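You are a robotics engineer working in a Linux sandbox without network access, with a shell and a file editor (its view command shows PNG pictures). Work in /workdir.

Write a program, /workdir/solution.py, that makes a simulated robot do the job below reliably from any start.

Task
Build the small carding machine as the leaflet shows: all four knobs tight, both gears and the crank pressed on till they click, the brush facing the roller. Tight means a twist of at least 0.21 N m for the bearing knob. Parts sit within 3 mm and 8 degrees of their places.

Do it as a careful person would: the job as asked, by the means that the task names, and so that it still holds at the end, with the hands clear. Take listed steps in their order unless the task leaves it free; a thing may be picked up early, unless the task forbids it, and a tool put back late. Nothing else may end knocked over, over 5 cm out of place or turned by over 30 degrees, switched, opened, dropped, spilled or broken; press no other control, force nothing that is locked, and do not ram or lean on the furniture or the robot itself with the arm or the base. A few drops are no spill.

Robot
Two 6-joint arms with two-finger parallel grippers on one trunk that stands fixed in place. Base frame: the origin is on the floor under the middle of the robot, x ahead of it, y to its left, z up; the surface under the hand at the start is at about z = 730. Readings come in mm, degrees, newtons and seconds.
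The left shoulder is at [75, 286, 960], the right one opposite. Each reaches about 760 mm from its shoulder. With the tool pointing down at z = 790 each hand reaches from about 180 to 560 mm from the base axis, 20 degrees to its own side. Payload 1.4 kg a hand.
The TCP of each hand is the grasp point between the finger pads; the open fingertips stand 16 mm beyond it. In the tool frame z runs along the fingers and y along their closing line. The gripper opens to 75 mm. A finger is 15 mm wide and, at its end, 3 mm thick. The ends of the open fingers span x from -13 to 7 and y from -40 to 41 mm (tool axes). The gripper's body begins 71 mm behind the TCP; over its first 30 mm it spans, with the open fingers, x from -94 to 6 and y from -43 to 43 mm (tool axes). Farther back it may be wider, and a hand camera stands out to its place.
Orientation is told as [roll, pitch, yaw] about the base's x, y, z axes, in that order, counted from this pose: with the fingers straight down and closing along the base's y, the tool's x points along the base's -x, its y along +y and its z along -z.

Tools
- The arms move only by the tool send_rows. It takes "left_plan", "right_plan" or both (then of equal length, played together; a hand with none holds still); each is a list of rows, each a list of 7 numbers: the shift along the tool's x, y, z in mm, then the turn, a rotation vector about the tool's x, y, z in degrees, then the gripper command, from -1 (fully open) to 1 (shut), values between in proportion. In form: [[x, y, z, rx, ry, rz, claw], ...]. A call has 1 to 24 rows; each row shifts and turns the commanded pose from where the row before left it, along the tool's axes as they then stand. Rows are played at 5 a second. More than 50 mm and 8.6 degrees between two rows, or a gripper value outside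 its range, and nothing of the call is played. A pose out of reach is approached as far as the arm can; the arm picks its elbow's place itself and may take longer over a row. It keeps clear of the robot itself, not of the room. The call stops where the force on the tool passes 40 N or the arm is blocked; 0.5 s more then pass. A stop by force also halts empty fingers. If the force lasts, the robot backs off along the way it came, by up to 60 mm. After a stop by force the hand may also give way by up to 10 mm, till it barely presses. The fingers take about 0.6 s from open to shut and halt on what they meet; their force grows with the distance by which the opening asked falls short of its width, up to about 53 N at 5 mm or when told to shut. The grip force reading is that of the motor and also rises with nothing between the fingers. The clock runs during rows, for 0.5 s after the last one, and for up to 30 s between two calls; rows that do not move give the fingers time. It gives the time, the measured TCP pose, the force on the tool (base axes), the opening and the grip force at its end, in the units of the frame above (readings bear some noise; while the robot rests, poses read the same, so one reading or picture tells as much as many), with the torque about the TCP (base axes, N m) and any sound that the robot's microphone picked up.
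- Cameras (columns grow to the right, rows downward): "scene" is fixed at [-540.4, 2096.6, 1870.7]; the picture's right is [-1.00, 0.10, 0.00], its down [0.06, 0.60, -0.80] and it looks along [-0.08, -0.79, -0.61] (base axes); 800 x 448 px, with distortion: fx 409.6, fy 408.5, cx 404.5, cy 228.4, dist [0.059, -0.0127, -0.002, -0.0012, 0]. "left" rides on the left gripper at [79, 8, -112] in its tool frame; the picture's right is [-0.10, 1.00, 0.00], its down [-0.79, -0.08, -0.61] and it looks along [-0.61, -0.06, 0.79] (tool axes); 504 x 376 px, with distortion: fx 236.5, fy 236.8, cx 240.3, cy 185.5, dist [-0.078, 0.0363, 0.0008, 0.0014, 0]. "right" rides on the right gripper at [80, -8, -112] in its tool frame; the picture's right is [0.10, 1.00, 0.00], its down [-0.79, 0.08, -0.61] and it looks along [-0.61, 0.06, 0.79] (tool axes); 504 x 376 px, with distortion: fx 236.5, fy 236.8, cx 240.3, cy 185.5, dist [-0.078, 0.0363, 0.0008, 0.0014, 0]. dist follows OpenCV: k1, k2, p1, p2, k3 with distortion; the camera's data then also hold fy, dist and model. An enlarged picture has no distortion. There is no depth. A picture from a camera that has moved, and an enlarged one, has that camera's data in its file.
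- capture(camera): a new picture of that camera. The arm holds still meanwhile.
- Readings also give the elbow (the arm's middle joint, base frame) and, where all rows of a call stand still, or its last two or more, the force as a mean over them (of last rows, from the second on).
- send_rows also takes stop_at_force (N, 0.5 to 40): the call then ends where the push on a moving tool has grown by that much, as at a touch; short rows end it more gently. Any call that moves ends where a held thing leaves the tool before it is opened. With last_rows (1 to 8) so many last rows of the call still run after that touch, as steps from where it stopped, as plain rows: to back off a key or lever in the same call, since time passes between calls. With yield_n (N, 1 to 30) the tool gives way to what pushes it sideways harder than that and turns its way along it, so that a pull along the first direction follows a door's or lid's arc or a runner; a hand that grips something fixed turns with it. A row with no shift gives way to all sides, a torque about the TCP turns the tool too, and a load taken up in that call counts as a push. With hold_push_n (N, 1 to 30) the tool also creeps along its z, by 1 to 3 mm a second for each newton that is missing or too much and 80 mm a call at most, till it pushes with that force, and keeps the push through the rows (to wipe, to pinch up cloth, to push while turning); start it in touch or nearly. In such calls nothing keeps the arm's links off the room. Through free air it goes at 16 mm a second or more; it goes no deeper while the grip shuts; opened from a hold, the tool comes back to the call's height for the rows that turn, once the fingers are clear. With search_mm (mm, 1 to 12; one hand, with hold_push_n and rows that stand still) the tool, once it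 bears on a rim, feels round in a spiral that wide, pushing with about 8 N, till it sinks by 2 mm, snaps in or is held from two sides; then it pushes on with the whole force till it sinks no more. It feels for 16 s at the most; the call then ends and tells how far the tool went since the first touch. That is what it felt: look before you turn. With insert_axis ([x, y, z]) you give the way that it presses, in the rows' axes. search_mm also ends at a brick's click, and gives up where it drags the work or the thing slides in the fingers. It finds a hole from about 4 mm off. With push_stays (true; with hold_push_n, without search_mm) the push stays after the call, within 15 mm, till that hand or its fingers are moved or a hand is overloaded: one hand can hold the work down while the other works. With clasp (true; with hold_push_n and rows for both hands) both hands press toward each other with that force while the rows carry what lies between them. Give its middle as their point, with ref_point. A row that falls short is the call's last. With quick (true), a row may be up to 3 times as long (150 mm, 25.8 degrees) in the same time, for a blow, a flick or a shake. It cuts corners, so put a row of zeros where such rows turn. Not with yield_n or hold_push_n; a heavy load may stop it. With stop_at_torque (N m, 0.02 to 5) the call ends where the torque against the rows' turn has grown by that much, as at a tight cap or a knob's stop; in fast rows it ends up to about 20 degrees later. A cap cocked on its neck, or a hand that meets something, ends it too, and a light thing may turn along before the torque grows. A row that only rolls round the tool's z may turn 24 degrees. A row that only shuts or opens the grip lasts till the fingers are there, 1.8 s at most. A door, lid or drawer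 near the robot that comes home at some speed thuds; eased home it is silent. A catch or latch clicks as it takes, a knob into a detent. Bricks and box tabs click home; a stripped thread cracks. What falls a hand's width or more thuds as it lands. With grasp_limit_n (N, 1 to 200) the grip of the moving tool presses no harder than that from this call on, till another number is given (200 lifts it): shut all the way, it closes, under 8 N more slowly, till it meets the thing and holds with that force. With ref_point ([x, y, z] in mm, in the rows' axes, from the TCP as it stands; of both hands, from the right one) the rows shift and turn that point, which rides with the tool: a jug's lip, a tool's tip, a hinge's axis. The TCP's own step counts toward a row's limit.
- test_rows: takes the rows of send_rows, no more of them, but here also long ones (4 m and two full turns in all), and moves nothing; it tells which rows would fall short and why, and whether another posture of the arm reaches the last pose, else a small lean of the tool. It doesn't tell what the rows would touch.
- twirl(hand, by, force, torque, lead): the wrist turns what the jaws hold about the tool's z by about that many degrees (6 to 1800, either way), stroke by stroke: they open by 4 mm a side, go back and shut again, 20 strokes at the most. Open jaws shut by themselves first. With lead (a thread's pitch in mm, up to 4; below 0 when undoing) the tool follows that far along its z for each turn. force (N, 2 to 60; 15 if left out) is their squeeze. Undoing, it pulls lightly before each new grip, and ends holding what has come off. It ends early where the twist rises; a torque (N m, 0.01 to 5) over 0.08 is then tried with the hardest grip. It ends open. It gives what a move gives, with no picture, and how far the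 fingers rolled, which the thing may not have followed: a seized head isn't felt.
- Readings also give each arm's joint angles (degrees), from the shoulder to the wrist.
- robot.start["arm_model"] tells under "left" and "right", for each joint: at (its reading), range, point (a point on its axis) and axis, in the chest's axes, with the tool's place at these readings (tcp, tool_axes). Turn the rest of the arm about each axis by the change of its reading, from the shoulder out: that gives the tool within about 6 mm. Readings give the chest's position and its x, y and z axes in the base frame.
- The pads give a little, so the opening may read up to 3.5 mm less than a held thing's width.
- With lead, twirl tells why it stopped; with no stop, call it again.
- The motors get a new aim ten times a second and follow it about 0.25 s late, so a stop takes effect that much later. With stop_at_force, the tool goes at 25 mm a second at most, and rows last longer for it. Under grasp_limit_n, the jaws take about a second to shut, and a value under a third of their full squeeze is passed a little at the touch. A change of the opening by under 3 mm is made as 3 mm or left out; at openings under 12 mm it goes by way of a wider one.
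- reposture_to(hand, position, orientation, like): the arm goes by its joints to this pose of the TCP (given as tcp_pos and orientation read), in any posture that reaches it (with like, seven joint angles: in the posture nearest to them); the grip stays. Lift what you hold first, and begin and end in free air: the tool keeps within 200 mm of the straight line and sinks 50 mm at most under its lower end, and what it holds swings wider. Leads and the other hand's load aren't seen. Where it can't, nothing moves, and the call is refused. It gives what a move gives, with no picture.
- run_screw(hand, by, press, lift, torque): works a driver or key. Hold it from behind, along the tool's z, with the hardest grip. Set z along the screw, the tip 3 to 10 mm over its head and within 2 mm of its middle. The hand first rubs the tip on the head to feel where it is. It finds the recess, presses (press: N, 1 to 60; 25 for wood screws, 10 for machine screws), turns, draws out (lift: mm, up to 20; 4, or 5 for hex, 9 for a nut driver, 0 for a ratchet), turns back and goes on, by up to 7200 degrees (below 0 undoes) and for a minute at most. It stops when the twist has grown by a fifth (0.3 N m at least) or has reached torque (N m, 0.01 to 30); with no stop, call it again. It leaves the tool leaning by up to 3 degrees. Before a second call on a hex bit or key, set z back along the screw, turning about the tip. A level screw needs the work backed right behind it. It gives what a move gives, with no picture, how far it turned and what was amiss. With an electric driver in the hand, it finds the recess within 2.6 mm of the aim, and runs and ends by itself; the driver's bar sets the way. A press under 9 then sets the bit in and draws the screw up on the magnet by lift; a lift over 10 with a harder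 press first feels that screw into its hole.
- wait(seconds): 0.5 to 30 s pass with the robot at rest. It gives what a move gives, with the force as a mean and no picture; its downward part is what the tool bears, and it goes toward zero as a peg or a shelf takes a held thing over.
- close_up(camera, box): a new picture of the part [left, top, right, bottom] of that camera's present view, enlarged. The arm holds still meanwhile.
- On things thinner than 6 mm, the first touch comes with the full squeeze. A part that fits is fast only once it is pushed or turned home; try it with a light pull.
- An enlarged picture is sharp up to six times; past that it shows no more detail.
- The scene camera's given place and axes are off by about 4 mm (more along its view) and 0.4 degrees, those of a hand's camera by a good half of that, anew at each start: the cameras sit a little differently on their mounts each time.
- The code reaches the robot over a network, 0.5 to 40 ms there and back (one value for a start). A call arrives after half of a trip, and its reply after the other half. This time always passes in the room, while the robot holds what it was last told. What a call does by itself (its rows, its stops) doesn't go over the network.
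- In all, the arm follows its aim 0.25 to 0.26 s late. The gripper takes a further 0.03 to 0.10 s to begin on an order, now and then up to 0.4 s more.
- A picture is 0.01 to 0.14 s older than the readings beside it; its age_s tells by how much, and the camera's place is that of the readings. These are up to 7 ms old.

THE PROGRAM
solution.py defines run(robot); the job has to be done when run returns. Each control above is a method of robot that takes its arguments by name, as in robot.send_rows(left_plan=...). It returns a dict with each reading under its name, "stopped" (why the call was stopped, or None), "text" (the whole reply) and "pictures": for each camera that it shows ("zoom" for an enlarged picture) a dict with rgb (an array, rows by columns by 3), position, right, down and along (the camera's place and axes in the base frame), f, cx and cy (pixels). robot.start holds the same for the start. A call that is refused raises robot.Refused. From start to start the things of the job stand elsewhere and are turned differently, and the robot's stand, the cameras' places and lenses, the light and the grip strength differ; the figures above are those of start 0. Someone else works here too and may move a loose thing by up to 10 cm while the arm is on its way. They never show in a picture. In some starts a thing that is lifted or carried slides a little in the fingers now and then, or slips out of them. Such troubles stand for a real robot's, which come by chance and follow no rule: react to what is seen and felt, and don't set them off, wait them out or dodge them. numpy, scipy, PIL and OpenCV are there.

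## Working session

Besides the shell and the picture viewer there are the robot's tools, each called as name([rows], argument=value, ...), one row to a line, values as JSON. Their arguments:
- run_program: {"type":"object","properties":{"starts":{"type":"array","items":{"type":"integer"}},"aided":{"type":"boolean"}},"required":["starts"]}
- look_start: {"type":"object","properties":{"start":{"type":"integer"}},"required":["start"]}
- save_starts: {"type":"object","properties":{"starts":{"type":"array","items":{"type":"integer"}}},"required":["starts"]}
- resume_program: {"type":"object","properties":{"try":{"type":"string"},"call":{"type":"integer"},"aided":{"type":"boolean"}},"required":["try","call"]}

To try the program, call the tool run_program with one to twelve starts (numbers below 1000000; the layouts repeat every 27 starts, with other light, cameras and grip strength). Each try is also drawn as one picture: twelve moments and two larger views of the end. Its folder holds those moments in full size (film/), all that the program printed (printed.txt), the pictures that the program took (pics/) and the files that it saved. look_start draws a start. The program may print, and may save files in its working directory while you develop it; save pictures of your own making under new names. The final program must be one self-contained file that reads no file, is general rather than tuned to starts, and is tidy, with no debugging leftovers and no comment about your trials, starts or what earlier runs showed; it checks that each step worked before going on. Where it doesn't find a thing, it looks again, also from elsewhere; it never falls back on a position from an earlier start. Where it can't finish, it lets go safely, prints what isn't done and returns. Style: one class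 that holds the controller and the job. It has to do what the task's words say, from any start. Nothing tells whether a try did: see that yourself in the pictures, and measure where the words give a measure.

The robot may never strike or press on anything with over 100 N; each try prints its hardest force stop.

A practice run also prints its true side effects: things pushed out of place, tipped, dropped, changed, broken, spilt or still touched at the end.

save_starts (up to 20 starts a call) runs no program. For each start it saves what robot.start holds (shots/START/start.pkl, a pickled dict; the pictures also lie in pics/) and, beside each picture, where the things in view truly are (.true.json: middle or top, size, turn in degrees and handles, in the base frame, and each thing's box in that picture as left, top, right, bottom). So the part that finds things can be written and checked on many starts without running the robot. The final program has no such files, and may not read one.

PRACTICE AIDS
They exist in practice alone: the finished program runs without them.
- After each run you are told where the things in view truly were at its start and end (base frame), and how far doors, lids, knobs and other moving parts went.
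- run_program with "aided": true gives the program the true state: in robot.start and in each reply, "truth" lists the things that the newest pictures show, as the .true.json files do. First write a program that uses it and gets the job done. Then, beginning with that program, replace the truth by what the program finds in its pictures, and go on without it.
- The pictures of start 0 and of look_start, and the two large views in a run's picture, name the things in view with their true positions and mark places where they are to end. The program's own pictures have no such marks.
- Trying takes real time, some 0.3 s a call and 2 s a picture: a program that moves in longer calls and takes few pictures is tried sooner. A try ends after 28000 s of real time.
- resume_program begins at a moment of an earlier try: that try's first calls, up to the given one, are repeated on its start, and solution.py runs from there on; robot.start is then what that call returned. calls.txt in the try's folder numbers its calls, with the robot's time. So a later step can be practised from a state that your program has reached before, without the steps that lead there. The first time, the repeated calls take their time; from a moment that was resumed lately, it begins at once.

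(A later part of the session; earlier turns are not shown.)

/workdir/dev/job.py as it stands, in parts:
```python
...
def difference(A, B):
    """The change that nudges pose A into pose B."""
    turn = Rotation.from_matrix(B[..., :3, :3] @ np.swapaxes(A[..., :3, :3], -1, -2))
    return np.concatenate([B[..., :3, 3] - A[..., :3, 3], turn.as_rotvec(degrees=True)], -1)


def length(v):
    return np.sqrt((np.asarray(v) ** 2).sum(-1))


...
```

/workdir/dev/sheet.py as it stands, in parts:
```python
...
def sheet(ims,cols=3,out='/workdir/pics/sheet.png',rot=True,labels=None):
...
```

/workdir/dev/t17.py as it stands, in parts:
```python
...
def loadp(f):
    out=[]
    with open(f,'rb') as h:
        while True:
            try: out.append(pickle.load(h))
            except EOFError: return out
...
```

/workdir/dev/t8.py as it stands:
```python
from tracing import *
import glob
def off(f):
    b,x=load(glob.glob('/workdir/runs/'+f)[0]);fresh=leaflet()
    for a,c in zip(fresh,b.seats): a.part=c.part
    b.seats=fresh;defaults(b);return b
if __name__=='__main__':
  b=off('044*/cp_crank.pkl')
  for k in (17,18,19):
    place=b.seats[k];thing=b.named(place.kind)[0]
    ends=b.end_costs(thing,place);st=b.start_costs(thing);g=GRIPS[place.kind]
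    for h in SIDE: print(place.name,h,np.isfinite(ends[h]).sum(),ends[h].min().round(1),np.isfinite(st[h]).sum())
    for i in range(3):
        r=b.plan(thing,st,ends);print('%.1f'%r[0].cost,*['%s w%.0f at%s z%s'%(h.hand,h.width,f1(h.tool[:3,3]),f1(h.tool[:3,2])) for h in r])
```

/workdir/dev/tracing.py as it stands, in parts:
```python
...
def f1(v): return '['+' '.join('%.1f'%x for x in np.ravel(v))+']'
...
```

View /workdir/pics/sheet.png

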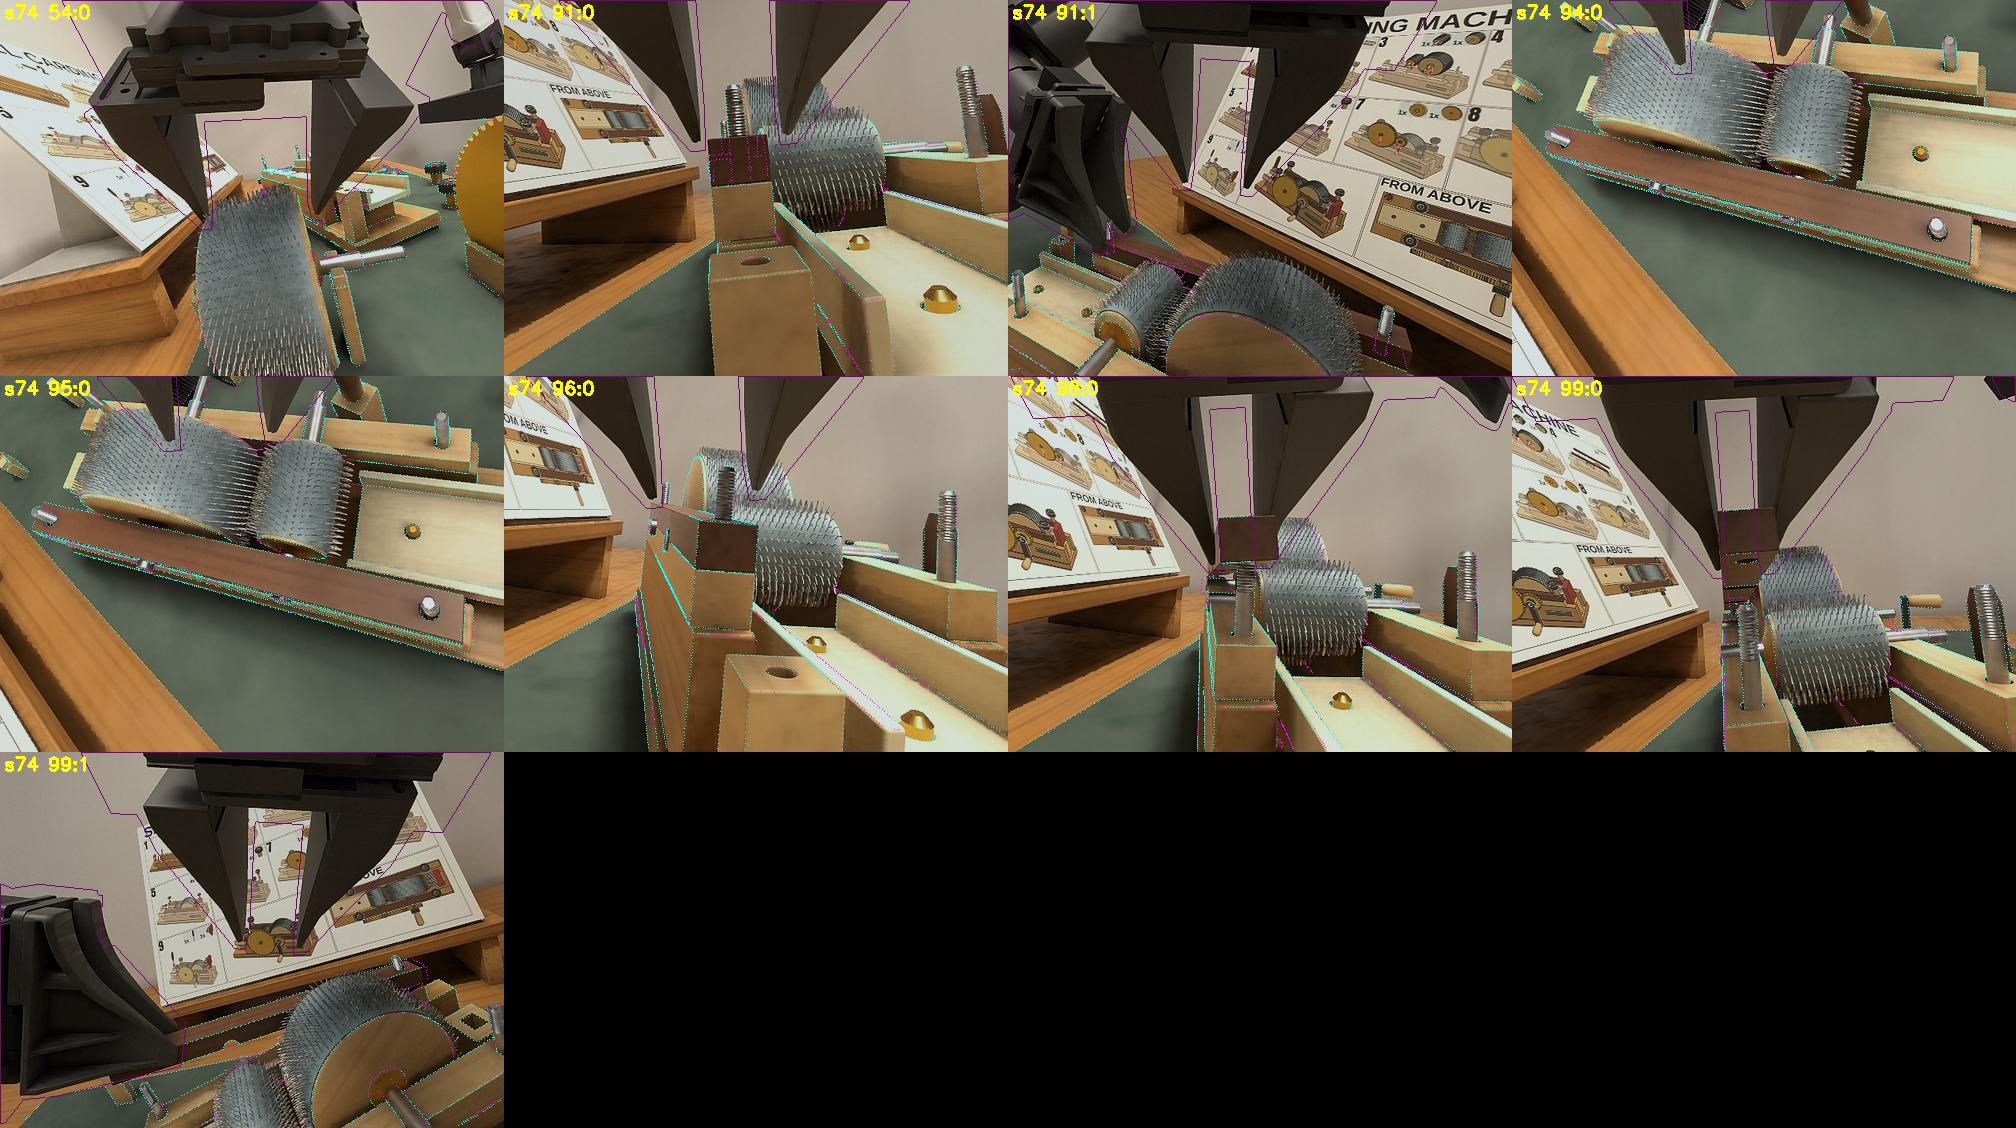

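```bash
cd /workdir/dev; export PYTHONPATH=/workdir/dev:$PYTHONPATH; cat /tmp/a1.py; python3 /tmp/a1.py 058_start74 226 234 | cut -c1-290;python3 /tmp/a1.py 058_start74 247 254 | cut -c1-290; sed -n '228,236p' ../runs/058_start74/calls.txt | cut -c1-250; cat tracing.py | head -150
```

```text
from t8 import *
from t17 import loadp
import sys
P=loadp('/workdir/runs/%s/plays.pkl'%sys.argv[1]);a,b=int(sys.argv[2]),int(sys.argv[3])
for p in P:
    if a<=p['n']<=b:
        h=p['hand'];qa,room=backward(h,p['aims'][-1])
        print(p['n'],h,p['stack'][:4],'aim',f1(p['aims'][-1][:3,3]),'got',f1(difference(p['aims'][-1],p['pose'])),'q',f1(p['q']),'dq',f1(qa-p['q']),'sag',f1(p['sag']),'F',f1(p['F']),p['ok'])
227 left ['trace', 'trace', 'glide', 'ready'] aim [533.7 18.9 863.2] got [-1.3 -0.1 -6.5 0.2 0.3 -0.1] q [25.2 50.3 64.5 37.3 63.3 -33.2] dq [-0.1 -0.5 -0.5 0.5 0.0 0.1] sag [-0.0 0.3 -0.5 0.3 0.0 0.1] F [-8.7 2.9 -1.0] True
228 left ['fingers', 'fingers', 'ready', 'grasp'] aim [533.7 18.9 863.2] got [-1.5 -0.8 -6.7 0.1 0.2 -0.2] q [25.3 50.2 64.7 37.0 63.3 -33.2] dq [-0.2 -0.4 -0.7 0.8 0.0 0.1] sag [-0.0 0.3 -0.5 0.3 0.0 0.1] F [-0.1 -0.4 -0.6] True
229 left ['trace', 'trace', 'glide', 'go_to'] aim [533.1 12.3 861.9] got [2.1 1.8 0.6 -0.3 -0.5 -0.1] q [25.5 50.6 62.8 38.0 63.3 -32.9] dq [0.3 0.3 -0.5 0.6 0.3 0.4] sag [-0.0 0.3 -0.5 0.3 0.0 0.1] F [-3.2 2.1 -0.8] True
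230 left ['follow', 'follow', 'go_to', 'travel'] aim [614.6 283.2 879.5] got [-1.4 1.3 0.8 0.3 0.1 -0.1] q [-5.6 58.5 43.4 64.0 51.5 -83.5] dq [0.1 0.4 -0.4 -0.2 -0.2 0.3] sag [0.0 0.0 0.0 0.0 0.0 0.0] F [-8.7 -2.8 -1.7] True
231 left ['trace', 'trace', 'glide', 'go_to'] aim [620.6 269.5 842.2] got [3.1 1.6 5.7 0.0 -0.7 -0.2] q [-4.1 60.9 46.6 56.4 51.5 -81.7] dq [0.1 -0.2 1.6 -0.9 0.1 0.4] sag [0.0 0.0 0.0 0.0 0.0 0.0] F [2.3 1.3 0.5] True
232 left ['trace', 'trace', 'glide', 'settle'] aim [620.3 269.4 842.3] got [4.0 1.5 4.6 0.0 -0.7 -0.2] q [-4.1 61.1 46.4 56.5 51.5 -81.7] dq [0.2 -0.6 2.0 -1.1 0.1 0.4] sag [0.0 0.0 0.0 0.0 0.0 0.0] F [-1.2 -0.1 0.5] True
233 left ['trace', 'trace', 'glide', 'settle'] aim [617.1 268.2 838.8] got [8.1 2.9 4.0 -0.1 -1.8 0.0] q [-4.1 60.5 48.8 53.9 51.5 -81.3] dq [0.3 -0.5 1.4 0.6 0.2 0.4] sag [0.1 -0.5 1.7 -0.9 0.1 0.3] F [4.3 0.0 1.1] True
234 left ['trace', 'trace', 'glide', 'settle'] aim [613.4 266.9 838.5] got [11.5 3.2 4.1 0.1 -2.9 -0.1] q [-4.0 60.2 49.4 53.4 51.6 -81.4] dq [0.3 -0.2 0.6 2.3 0.3 0.4] sag [0.3 -0.5 1.5 0.3 0.2 0.3] F [3.4 0.3 0.3] True
247 left ['fingers', 'fingers', 'ready', 'grasp'] aim [440.0 37.3 1006.9] got [0.5 -1.1 0.1 -0.0 -0.1 -0.3] q [32.9 23.4 72.8 57.6 97.9 59.4] dq [-0.1 -0.1 0.1 0.1 0.0 0.2] sag [0.0 0.0 0.0 0.0 0.0 0.0] F [-1.4 0.4 -1.2] True
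248 left ['follow', 'follow', 'go_to', 'travel'] aim [615.8 276.9 879.8] got [0.4 -1.1 1.3 0.0 -0.2 0.2] q [-9.9 60.1 47.8 57.2 31.2 -80.1] dq [-0.2 0.5 -0.7 0.9 -0.1 -0.6] sag [0.0 0.0 0.0 0.0 0.0 0.0] F [0.4 -0.7 0.6] True
249 left ['trace', 'trace', 'glide', 'go_to'] aim [615.6 277.5 831.5] got [4.7 1.5 6.9 0.2 -1.5 -0.0] q [-10.2 62.6 52.9 48.9 31.0 -80.8] dq [0.1 0.6 0.2 0.7 0.1 0.1] sag [0.0 0.0 0.0 0.0 0.0 0.0] F [0.3 -0.3 0.7] True
250 left ['trace', 'trace', 'glide', 'settle'] aim [616.0 277.6 831.7] got [4.3 1.4 6.5 0.2 -1.5 0.1] q [-10.2 62.7 52.9 48.9 31.0 -80.8] dq [0.1 0.6 -0.0 0.8 0.1 0.0] sag [0.0 0.0 0.0 0.0 0.0 0.0] F [-2.2 -0.3 1.0] True
251 left ['trace', 'trace', 'glide', 'settle'] aim [612.7 276.5 826.9] got [8.1 1.7 7.8 0.5 -2.8 -0.3] q [-10.1 63.3 52.4 49.1 31.0 -81.4] dq [0.0 0.5 0.4 1.4 0.1 0.6] sag [0.1 0.5 -0.1 0.8 0.0 -0.0] F [-3.9 -1.2 0.3] True
252 left ['trace', 'trace', 'glide', 'settle'] aim [609.1 276.0 824.8] got [11.1 2.9 9.3 0.6 -3.7 -0.4] q [-10.2 63.4 52.4 49.1 30.9 -81.1] dq [0.1 0.4 0.8 1.9 0.3 0.8] sag [0.1 0.5 0.3 1.2 0.1 0.5] F [-3.9 -3.0 0.8] True
253 left ['trace', 'trace', 'glide', 'settle'] aim [605.9 275.0 823.2] got [14.7 3.3 10.1 0.7 -4.9 -0.4] q [-10.2 63.2 52.9 48.4 31.0 -81.0] dq [0.2 0.5 0.7 2.9 0.2 1.0] sag [0.1 0.4 0.7 1.6 0.2 0.8] F [3.4 0.8 1.4] True
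254 left ['ease', 'settle', 'settle', 'grasp'] aim [620.6 278.3 833.3] got [2.1 0.7 -0.3 0.0 -0.2 -0.1] q [-10.2 63.8 51.8 48.7 30.9 -81.1] dq [0.0 -0.6 1.1 -0.3 0.1 0.1] sag [0.0 0.0 0.0 0.0 0.0 0.0] F [2.1 0.9 -0.7] True
228 329.9 s send_rows
229 330.8 s send_rows
230 333.6 s send_rows
231 335.1 s send_rows
232 335.9 s send_rows
233 336.6 s send_rows
234 337.4 s send_rows
235 338.1 s send_rows
236 338.2 s close_up
"""dev-only tracing subclass"""
from dbg import *
import traceback
def f1(v): return '['+' '.join('%.1f'%x for x in np.ravel(v))+']'
class Counter:
    def __init__(s,r): s.r=r;s.n=0;s.spent={};s.t0=time.time();s.start=r.start;s.Refused=r.Refused
    def __getattr__(s,k):
        f=getattr(s.r,k)
        def g(**kw):
            s.n+=1;t=time.time();r=f(**kw);s.spent[k]=s.spent.get(k,0)+time.time()-t
            odd={a:v for a,v in r.items() if k!='close_up' and not a.startswith(('left','right','chest','stop')) and a not in ('stopped','text','time_s','pictures','truth','head pan, tilt')}
            lines=[l for l in r.get('text','').split('\n') if l and not l.startswith(('left','right','chest','time_s'))] if k!='close_up' else []
            if odd:
                with open('log.txt','a') as out: print('%4d       ODD'%s.n,k,odd,file=out)
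            return r
        return g
class Traced(CardingMachineBuilder):
    depth=0;pics=True;npic=0
    def log(s,*a):
        with open('log.txt','a') as f: print('%4d %5.0f'%(s.robot.n,s.reading['time_s']),' '*s.depth+' '.join(str(x) for x in a),file=f)
    def absorb(s,views):
        c0={v.hand:s.camera(v.hand) for v in views};l0=[t.local for t in s.things]
        super().absorb(views)
        show=[(t,l) for t,l in zip(s.things,l0) if isinstance(t.parent,str) or t is s.focus or t is s.frame]
        s.npic+=1
        s.log('look#%d'%s.npic,''.join(v.hand[0] for v in views),'cam',*[f1(difference(c0[h],s.camera(h))[:3]) for h in c0],*['| %s %.2f/%.0f %s'%(t.kind,t.support,t.mass,f1(difference(l,t.local)) if t is not s.frame else '') for t,l in show])
        if s.pics:
            os.makedirs('o',exist_ok=True);ims=[overlay(s,v) for v in views]
            cv2.imwrite('o/%03d.jpg'%s.npic,np.hstack(ims))
    focus=None
    def knob_height(s,*a):
        r=super().knob_height(*a);s.log('height %.2f'%r);return r
    def best_stroke(s,*a):
        r=super().best_stroke(*a);s.log('stroke',r[0],r[2],f1(r[1][0,:3,2]));return r
    def play(s,hand,aims,opening=None,again=True,**o):
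        a0=s.arms[hand].aim;q0=s.read_joints(hand);r=None
        try: r=super().play(hand,aims,opening,again,**o)
        finally:
            st=[];f=sys._getframe(1)
            while f and len(st)<7: st.append(f.f_code.co_name);f=f.f_back
            ld=s.arms[hand].load
            with open('plays.pkl','ab') as out: pickle.dump(dict(n=s.robot.n,hand=hand,aims=np.array([a0,*aims]),q0=q0,q=s.read_joints(hand),pose=s.read_pose(hand),ok=r,opening=opening,o=o,sag=s.arms[hand].sag,F=s.reading[hand+'_ft_force'],load=ld.kind if ld else None,stack=st,t=s.reading['time_s'],width=s.opening(hand)),out)
        if not again: s.log('REPLAYED',hand)
        if not r: s.log('STOP',hand,(s.reading['stopped'] or '')[11:80],'F',f1(s.reading['left_ft_force']),f1(s.reading['right_ft_force']),'' if s.reading['stopped'] else [l for l in s.reading['text'].split('\n') if 'reach' in l] if not r else '','q',f1(s.read_joints(hand)))
        return r
    def settle(s,hand,goal,spots,tol,way=Z,lead=()):
        n=s.robot.n;super().settle(hand,goal,spots,tol,way,lead);s.log('settle',hand,s.robot.n-n,'miss',f1(carry(s.where(hand),spots)-carry(goal,spots)))
    def stir(s,hand,goal,way,radius,p,f):
        a=difference(goal,s.where(hand));super().stir(hand,goal,way,radius,p,f);s.log('stir',radius,f1(a),'->',f1(difference(goal,s.where(hand))))
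    def plan(s,thing,starts,ends):
        r=super().plan(thing,starts,ends);s.log('plan',thing.kind,'%.1f'%r[0].cost if r else 'NONE',*['%s at%s z%s'%(h.hand,f1(h.tool[:3,3]),f1(h.tool[:3,2])) for h in r]);return r
    def fingers(s,hand,o):
        super().fingers(hand,o);s.log('fingers',hand,'%.0f'%o,'->',s.opening(hand))
    def offset(s,thing,place):
        r=super().offset(thing,place)
        if sys._getframe(1).f_code.co_name not in ("way_out","tell","screw","knob_height","review","press"): s.log('offset short',f1(r[0]),'entry',place.entry,'aside',f1(r[1]))
        return r
    def find(s,thing,views,near=None):
        r=super().find(thing,views,near);s.log('find',thing.kind,r,'%.2f'%thing.support,f1(carry(thing.local,[thing.model.centre])+[540,-30,739]),'up',f1(thing.local[:3,2]));return r
    def truth(s,hand,thing,words,at=None,size=25):
        c=carry(s.where(thing),[thing.model.centre]);c0=c if at is None else np.array([at])
        sv=s.robot.r.close_up;got={}
        def cu(**k): got['r']=sv(**k);return got['r']
        s.robot.close_up=cu;s.snap(hand,c0+size*CUBE,20);del s.robot.close_up
        s.log('names',[t['name'] for t in got['r'].get('truth',[])])
        for t in got['r'].get('truth',[]):
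            if any(w in t['name'] for w in words): s.log('TRUTH',{k:v for k,v in t.items() if k!='box'})
        s.log('BELIEF',f1(c),'frame',f1(s.where(s.frame)[:3,3]))
    def send(s,runs,**o):
        r=super().send(runs,**o)
        if len(runs)>1: s.log('both',r,*['%s step %s z%s'%(h,f1([length(d[:,:3]).max(),length(d[:,3:]).max()]),f1(a[0,:3,2])) for h,a in runs.items() for d in [difference(a[:-1],a[1:])]],[l for l in s.reading['text'].split('\n') if 'reach' in l])
        return r
    def follow(s,hand,stops,pace):
        e=forward(hand,s.as_read(hand,stops[-1]))[0];r=super().follow(hand,stops,pace);m=difference(e,s.read_pose(hand))
        if length(m*[1,1,1,4,4,4])>9: s.log('RESYNC',hand,f1(m))
        return r
    def best_guise(s,thing,trial,views):
        s.trials=[trial];r=super().best_guise(thing,trial,views)
        if len(s.trials)>1: s.log('guises',thing.kind,*['%s%.1f(%.1f)'%('*'*(t is r),t.evidence,s.notch_evidence(thing,t.pose,views)) for t in s.trials])
        s.trials=[];return r
    def try_pose(s,*a):
        r=super().try_pose(*a);s.trials=getattr(s,'trials',[])[-4:]+[r];return r
    def mistrust(s,hand):
        s.log('mistrust',hand);super().mistrust(hand)
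    def stud_grip(s,stud,way):
        r=super().stud_grip(stud,way);s.log('stud',f1(stud),'way',f1(way),r[0],'at',f1(r[1][:3,3]),'z',f1(r[1][:3,2]),'y',f1(r[1][:3,1]));return r
    def trace(s,hand,tools,efforts=0.0,**o):
        r=super().trace(hand,tools,efforts,**o)
        if sys._getframe(1).f_code.co_name=='haul': s.log('drawn; left',f1(difference(s.where(hand),tools[-1])),'effort',f1(np.atleast_2d(efforts)[-1]),'F',f1(s.reading[hand+'_ft_force']))
        return r
    def fit_part(s,place):
        s.checkpoint(place.name if not hasattr(place,'tried') else place.name+' again');place.tried=1;return super().fit_part(place)
    def checkpoint(s,name):
        s.log('real %.0f'%(time.time()-s.robot.t0),{k:round(v) for k,v in s.robot.spent.items()});s.log('CHECKPOINT',name);save(s,'cp_%s.pkl'%name.replace(' ','_'),n=s.robot.n)
def wrap(name):
    def f(s,*a,**k):
        d=[x.name if hasattr(x,'name') else x.kind if hasattr(x,'kind') else x for x in a if isinstance(x,str) or hasattr(x,'kind')]
        for x in a:
            if hasattr(x,'slot'): s.focus=x
        s.log('>',name,*d);s.depth+=1
        try:
            r=getattr(CardingMachineBuilder,name)(s,*a,**k)
            if name=='find_frame': s.log('frame at',f1(difference(FRAME_HOME,s.frame.local)))
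            return r
        except Trouble as e:
            if not getattr(e,'told',0): s.log('TROUBLE',e);e.told=1;s.troubles=getattr(s,'troubles',0)+1;save(s,'cp_t%d.pkl'%s.troubles,n=s.robot.n);s.log('CHECKPOINT t%d'%s.troubles)
            raise
        finally: s.depth-=1
    setattr(Traced,name,f)
for n in 'find_frame check clear_away move_frame mount put_down inspect survey grasp hand_over engage release review screw press drag recover relocate'.split():
    if hasattr(CardingMachineBuilder,n): wrap(n)
def defaults(b):
    b.__dict__.setdefault('whim',np.zeros(3))
    for t in b.things: t.__dict__.setdefault('margin',0.0)
def begin(robot,cp=None):
    r=Counter(robot)
    if not cp: return Traced(r)
    b,x=load(cp,r,Traced);r.n=x.n;b.depth=0
    fresh=leaflet()
    for a,c in zip(fresh,b.seats): a.part=c.part
    b.seats=fresh;b.clicked=False;defaults(b)
    return b
```

```bash
cd /workdir/dev; python3 -c "
import cv2,numpy as np
a=[cv2.resize(cv2.imread('/workdir/runs/058_start74/o/%03d.jpg'%k)[60:376,100:460],None,fx=2,fy=2) for k in (54,61)]
cv2.imwrite('/workdir/pics/sheet.png',np.hstack(a))"; grep -n "def roller_shapes" -A14 src/c_kit.py; grep -n "def bench_shapes" -A32 src/c_kit.py
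```

```text
68:def roller_shapes(radius, tip):
69-    """A roller from the middle of its drum, with the long end of its axle toward -x."""
70-    return [rod('card', 0, (0, 0), radius + 4, (-24, 24), sharp=0), rod('pale', 0, (0, 0), radius, (-27, 27), fillet=1.5),
71-            rod('brass', 0, (0, 0), 12.8, mark(-27)), rod('steel', 0, (0, 0), 5, (-54, 52)),
72-            rod('steel', 0, (0, 0), 3.5, (-tip, -54), fillet=1)]
73-
74-
75-def gear_shapes(radius):
76-    shapes = [rod('yellow', 0, (0, 0), radius, (-5, 5), sharp=0.3)]
77-    for x in (-5, 5):
78-        shapes += [rod('brass', 0, (0, 0), 7.8, mark(x), sharp=0.5), rod('hole', 0, (0, 0), 4.6, mark(1.02 * x))]
79-    return shapes
80-
81-
82-def crank_shapes():
3:def bench_shapes():
4-    """The board with its holders and what stands round it, from the middle of the board's top."""
5-    shapes = [
6-        box('board', (-165, 165), (-440, 440), mark(0)),
7-        box('bench', (-165, 165), (-440, 440), (-9, 0), sharp=0),
8-        box('bench', (-200, 600), (-570, 1000), (-45, -9), sharp=0),
9-        box('any', (198, 420), (-225, 238), (-9, 71), sharp=0),
10-        box('any', (206, 420), (-212, 212), (71, 130), sharp=0),
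11-        box('any', (245, 420), (-212, 212), (130, 200), sharp=0),
12-        box('any', (290, 420), (-212, 212), (200, 340), sharp=0),
13-        box('any', (-900, 600), (-700, -620), (-700, 900), sharp=0),
14-        box('pale', (-66, -44), (-6, 16), (0, 52)),
15-        box('pale', (-70, -40), (-140, -110), (0, 26.5)),
16-        box('hole', (-61, -49), (-131, -119), mark(26.5)),
17-        box('pale', (-53.5, -28.5), (-297, -263), (0, 22)),
18-    ]
19-    shapes += [box('pale', x, (208, 300), (0, 27)) for x in ((-76.5, -71.5), (-58.5, -53.5))]
20-    shapes += [box('pale', x, (-220.5, -180), (0, 9.5)) for x in ((-66.5, -61.5), (-48.5, -43.5))]
21-    for x, (y, z) in itertools.product(((44, 52), (128, 136)), ((257.5, 55), (-262.5, 25))):
22-        shapes.append(box('pale', x, (y - 14, y + 14), (0, z)))
23-        shapes += [box('pale', x, ends, (z, z + 6)) for ends in ((y - 14, y - 5.5), (y + 5.5, y + 14))]
24-    shapes += [rod('pale', 2, (-130, y), 7, (0, 8), sharp=0) for y in (-90, -140, -190, -240)]
25-    return shapes
26-
27-
28-def frame_shapes():
29-    """The machine's base, from the point on the board under the middle of its four studs."""
30-    shapes = [
31-        box('black', (-50, 50), (-148, 183), (0, 8), sharp=0),
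32-        box('oak', (-52, 52), (-150, 185), (8, 22), fillet=2),
33-        box('oak', (-20, 20), (85, 160), (22, 48)),
34-        box('pale', (-14, 14), (-144, -116), (22, 62)),
35-        box('hole', (-6, 6), (-136, -124), mark(62)),
```

View /workdir/pics/sheet.png

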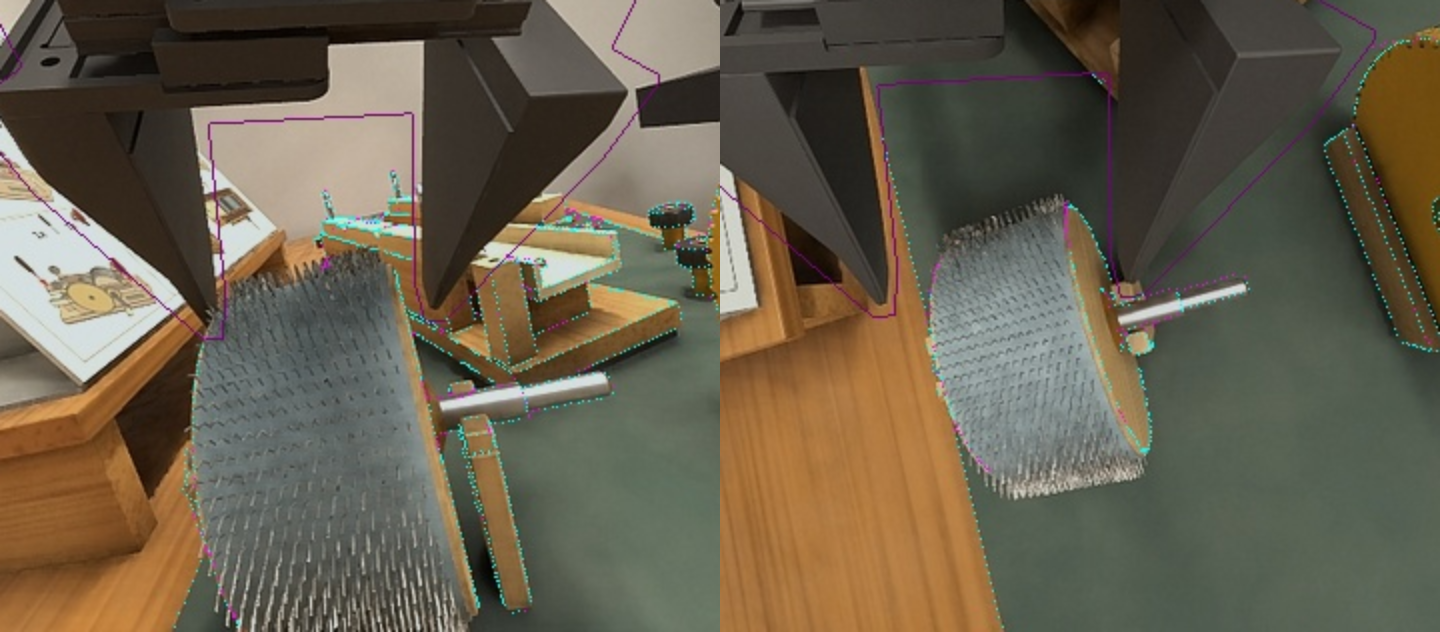

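```bash
cd /workdir/dev; export PYTHONPATH=/workdir/dev:$PYTHONPATH; cat > /tmp/a8.py <<'E'
from t8 import *
from t17 import loadp
out=[]
for d in sorted(glob.glob('/workdir/runs/05[68]_start*')):
    for p in loadp(d+'/plays.pkl'):
        if p['stack'][2:4]==['glide','grasp']:
            m=difference(p['aims'][-1],p['pose']);out.append((length(m[:3]),d[-11:],p['n'],p['load'],f1(m)))
out.sort(reverse=True);print(len(out))
for o in out[:14]: print(*o)
print([o[0].round(1) for o in out if o[3]!='large roller'][:20])
E
python3 /tmp/a8.py; cat src/i_screwing.py src/i_udrag.py
```

```text
423
42.843591947144425 058_start56 251 large roller [-17.3 9.4 -38.0 2.4 6.1 1.5]
39.25734010615414 058_start74 288 large roller [-5.0 -7.3 -38.2 -2.9 4.2 -0.4]
38.55789565897946 058_start62 333 large roller [-14.5 5.3 -35.3 1.8 5.1 0.4]
36.94236722341993 056_start29 339 large roller [-17.3 8.5 -31.5 1.9 5.7 1.0]
35.208457574963354 056_start35 386 large roller [-14.0 8.8 -31.1 2.0 5.7 0.8]
30.556485410393037 058_start74 480 cap [0.4 1.2 -30.5 3.3 2.6 2.6]
26.409961647374367 056_start46 267 large roller [-7.2 -5.4 -24.8 -2.4 3.2 -0.5]
24.74848018450443 056_start40 314 large roller [-11.2 -6.7 -21.0 -1.2 3.0 -0.3]
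22.833910779744546 056_start51 357 large roller [-12.5 2.1 -19.0 -0.3 2.9 0.2]
20.092269373040647 058_start73 299 large roller [-6.6 -2.2 -18.8 -1.5 2.3 -0.1]
19.921613750058015 058_start71 253 large roller [-5.6 -5.5 -18.3 -2.1 2.1 -0.1]
19.708298302743678 058_start75 240 large roller [-4.9 -3.9 -18.7 -2.1 2.0 0.2]
19.536239662092118 056_start44 181 large roller [-6.5 -3.9 -18.0 -1.6 2.2 0.1]
19.18615612976467 058_start68 234 large roller [-6.0 -5.5 -17.4 -2.2 1.9 0.0]
[np.float64(30.6), np.float64(17.5), np.float64(16.8), np.float64(16.7), np.float64(14.9), np.float64(14.9), np.float64(14.7), np.float64(13.4), np.float64(13.2), np.float64(13.1), np.float64(13.0), np.float64(12.4), np.float64(12.3), np.float64(11.9), np.float64(11.7), np.float64(11.6), np.float64(11.3), np.float64(11.2), np.float64(10.8), np.float64(10.5)]

    # ------------------------------------------------------------ screwing

    def best_stroke(self, thing, place):
        """The hand, and its tool poses on the frame, that turn a knob clockwise farthest in one go."""
        grips, frame, options = GRIPS['knob'], self.where(self.frame), []
        tools = place.home @ grips.tool[grips.cost == 0].reshape(len(grips.turns), -1, 4, 4)
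        for hand in SIDE:
            q, room = self.joints_for(hand, frame @ shifted(tools, np.outer([-2, 7], Z)[:, None, None]))
            free = room.min(0) > 14
            for level in q:
                if free.any():
                    free[free] = self.clearance(hand, level[free], KNOB_OPENING, [thing], beyond=9) > 4
            ahead = np.cumprod([np.roll(free, k, 0) for k in range(16)], 0).sum(0)
            merit = np.where(ahead > 2, ahead - tools[..., 2, 2] - self.dislike(frame @ tools), -np.inf)
            turn, grip = np.unravel_index(merit.argmax(), merit.shape)
            options.append((merit.max(), hand, tools[turn, grip], 15 * (ahead[turn, grip] - 1)))
        _, hand, first, sweep = max(options, key=lambda option: option[0])
        if sweep < 30:
            raise Trouble(f'no room to turn the {place.name}')
        turns = pose(R=spin(2, -np.linspace(0, sweep, 2 * sweep // 15 + 1)))
        return hand, place.home @ turns @ inverse(place.home) @ first, sweep

    def knob_height(self, thing, place, hand):
        """Measure how far a knob on its stud still is from its seat."""
        self.believe(thing, self.frame, shifted(place.home, self.offset(thing, place)[0] * Z), [0.2, 0.2, 1.5, 0.5, 0.5, 0.1])
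        self.absorb(self.views_of(thing, [hand]))
        if thing.support < LIKELY:
            thing.checked = False
            raise Trouble(f'the {place.name} is not seen on its stud')
        return self.offset(thing, place)[0][0]

    def screw(self, thing, place):
        """Run a knob down its stud, stroke by stroke, till it takes the twist."""
        hand, stroke, sweep = self.best_stroke(thing, place)
        height, spot = self.offset(thing, place)[0][0], [8 * Z]

        def tools(above=0):
            return self.where(self.frame) @ shifted(stroke, (height - 1.5 + above) * Z)

        self.rest(OTHER[hand])
        self.ready(hand, KNOB_OPENING)
        self.travel(hand, self.joints_for(hand, tools(30)[0])[0])
        for above in (26, 22):
            height = self.knob_height(thing, place, hand)
            self.settle(hand, tools(above)[0], spot, 2)
        for count in range(int(2 * 360 * place.rest / PITCH / sweep) + 5):
            if count % 4 == 1:
                height = self.knob_height(thing, place, hand)
            self.settle(hand, tools()[0], spot, 2.5, 0 * Z)
            turn, head = tools()[1:], self.where(thing)[:3, 3] + 27 * Z
            efforts = self.effort(hand, -FEEL * Z, head, self.joints_for(hand, turn)[0])
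            if self.trace(hand, turn, np.r_[efforts[:-1], np.zeros((1, 6))], opening=0, stop_at_torque=TWIST):
                height = max(height - PITCH * sweep / 360, 0)
                thing.local = shifted(place.home, height * Z)
            else:
                resisted = 'torque' in (self.reading['stopped'] or '') and self.holds(hand, 28)
                self.fingers(hand, KNOB_OPENING)
                height = self.knob_height(thing, place, hand)
                if resisted and height < 0.8:
                    self.glide(hand, shifted(self.where(hand), 25 * Z))
                    return
            reached = length(difference(tools(), self.aimed(hand)[None])).argmin()
            self.trace(hand, tools()[np.r_[reached:0:-2, 0]], opening=KNOB_OPENING, quick=True)
        raise Trouble(f'the {place.name} does not get tight')



    # ------------------------------------------------------------ moving the frame

    def station(self, place):
        """Where the frame should stand for a seat to be in reach; None if it may stay.

        For the parts that lie across the far rail, a distant frame comes as near as the holders let it, with its
        left end first. For the rest it goes back to within three centimetres of where it stood.
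        """
        bench = self.where(self.bench)
        ahead = (bench @ FRAME_HOME)[0, 3]
        if place.kind == 'washer':
            return bench @ shifted(FRAME_HOME, -np.interp(ahead, (535, 585), (0, 28)) * X) if ahead > 560 else None
        if max(ahead, self.where(self.frame)[0, 3]) < 510 or any(other.part for other in self.seats if other.kind == 'washer'):
            return None
        nearer, turn = (np.interp(ahead, (550, 585, 635, 685), values) for values in ((18, 55, 58, 48), (8, 14, 24, 36)))
        return bench @ nudged(FRAME_HOME, [-nearer, 0, 0, 0, 0, turn])

    def stage(self, place):
        """Bring the frame to its station for a seat, one end at a time, with the loose parts out of its way."""
        goal = self.station(place)
        if goal is None:
            return
        for tolerance in (14, 8, 8, 8, 10, 12):
            start = self.where(self.frame)
            misses = (carry(goal, NEAR_STUDS) - carry(start, NEAR_STUDS)) @ goal[:3, 0]
            if np.abs(misses).max() < tolerance:
                return
            sweep = [(self.frame.model, nudged(start, share * difference(start, goal))) for share in (0.35, 0.7, 1.05)]
            for arm in self.arms.values():
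                if arm.load:
                    self.put_down(arm.load, keep_off=sweep)
            self.vacate(sweep)
            end = np.where(np.abs(misses) < tolerance, np.inf, np.abs(misses)).argmin()
            self.drag(NEAR_STUDS[end], (misses[end] + 0.13 * misses[1 - end]) * unit(goal[:3, 0] + start[:3, 0]))
            self.find_frame()

    def stud_grip(self, stud, way):
        """The hand, and its tool pose on the frame, with which a stud is best drawn along way."""
        grips, options = pose(stud) @ STUD_GRIPS, []
        tools, widths = self.where(self.frame) @ grips, np.full(len(grips), 6.0)
        for hand in SIDE:
            costs = np.maximum(self.hold_costs(hand, tools, widths, 0 * Z, ()),
                               self.hold_costs(hand, shifted(tools, way), widths, -way, self.with_riders(self.frame)))
            for k in np.flatnonzero(np.isfinite(costs)):
                q = self.joints_for(hand, shifted(tools[k], way))[0]
                effort = self.effort(hand, DRAG * unit(way), tools[k, :3, 3] + way, q)
                if slack(self.as_read(hand, q) + 1.5 * effort) > 10:
                    options.append((costs[k] + np.abs(effort).max() / 2 + grips[k, 2, 3] / 8, hand, grips[k]))
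        if not options:
            raise Trouble('there is no hold on the frame')
        return min(options, key=lambda option: option[0])[1:]

    def haul(self, hand, way):
        """Draw what the hand grips along way, with as much force as that turns out to need."""
        start = self.where(hand)
        goal, force = shifted(start, way), DRAG * unit(way)
        line = shifted(start, np.outer(np.linspace(0, 1, int(length(way) / 5) + 3), way))
        rise = np.minimum(np.arange(1, len(line) + 1) / 3, 1)
        for _ in range(4):
            effort = self.effort(hand, force, goal[:3, 3], self.joints_for(hand, goal)[0])
            moving = self.trace(hand, line, np.outer(rise, effort))
            left = (goal - self.where(hand))[:3, 3] * [1, 1, 0]
            if not moving or left @ unit(way) < 4:
                return
            force, line, rise = force + 0.25 * left * min(1, 12 / length(left)), np.array([goal] * 2), np.ones(2)

    def drag(self, stud, way):
        """Take the frame by a stud and draw that end of it along way."""
        frame = self.frame
        hand, grip = self.stud_grip(stud, way)
        self.ready(hand, 6 + SPARE)
        self.travel(hand, self.joints_for(hand, self.where(frame) @ grip @ pose(-BACK_OFF * Z))[0])
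        for back in (BACK_OFF, 0):
            self.absorb([self.snap(hand, (self.where(frame) @ grip)[:3, 3] + 70 * CUBE)])
            self.settle(hand, self.where(frame) @ grip @ pose(-back * Z), [12 * Z], 1.5 + back / 10)
        self.fingers(hand, 0)
        start = self.where(hand)
        if self.holds(hand, 6):
            with contextlib.suppress(Trouble):
                self.haul(hand, way)
            self.ease(hand, self.where(hand))
        pivot = carry(self.where(frame), [stud * [0, -0.7, 0]])[0]
        before, after = (unit((T[:3, 3] - pivot) * [1, 1, 0]) for T in (start, self.where(hand)))
        turned = pose(pivot, spin(2, np.degrees(np.arcsin(np.cross(before, after)[2])))) @ pose(-pivot) @ self.where(frame)
        self.believe(frame, self.bench, inverse(self.where(self.bench)) @ turned, [5, 4, 0, 0, 0, 3])
        self.fingers(hand, 6 + SPARE)
        self.back_off(hand)
```

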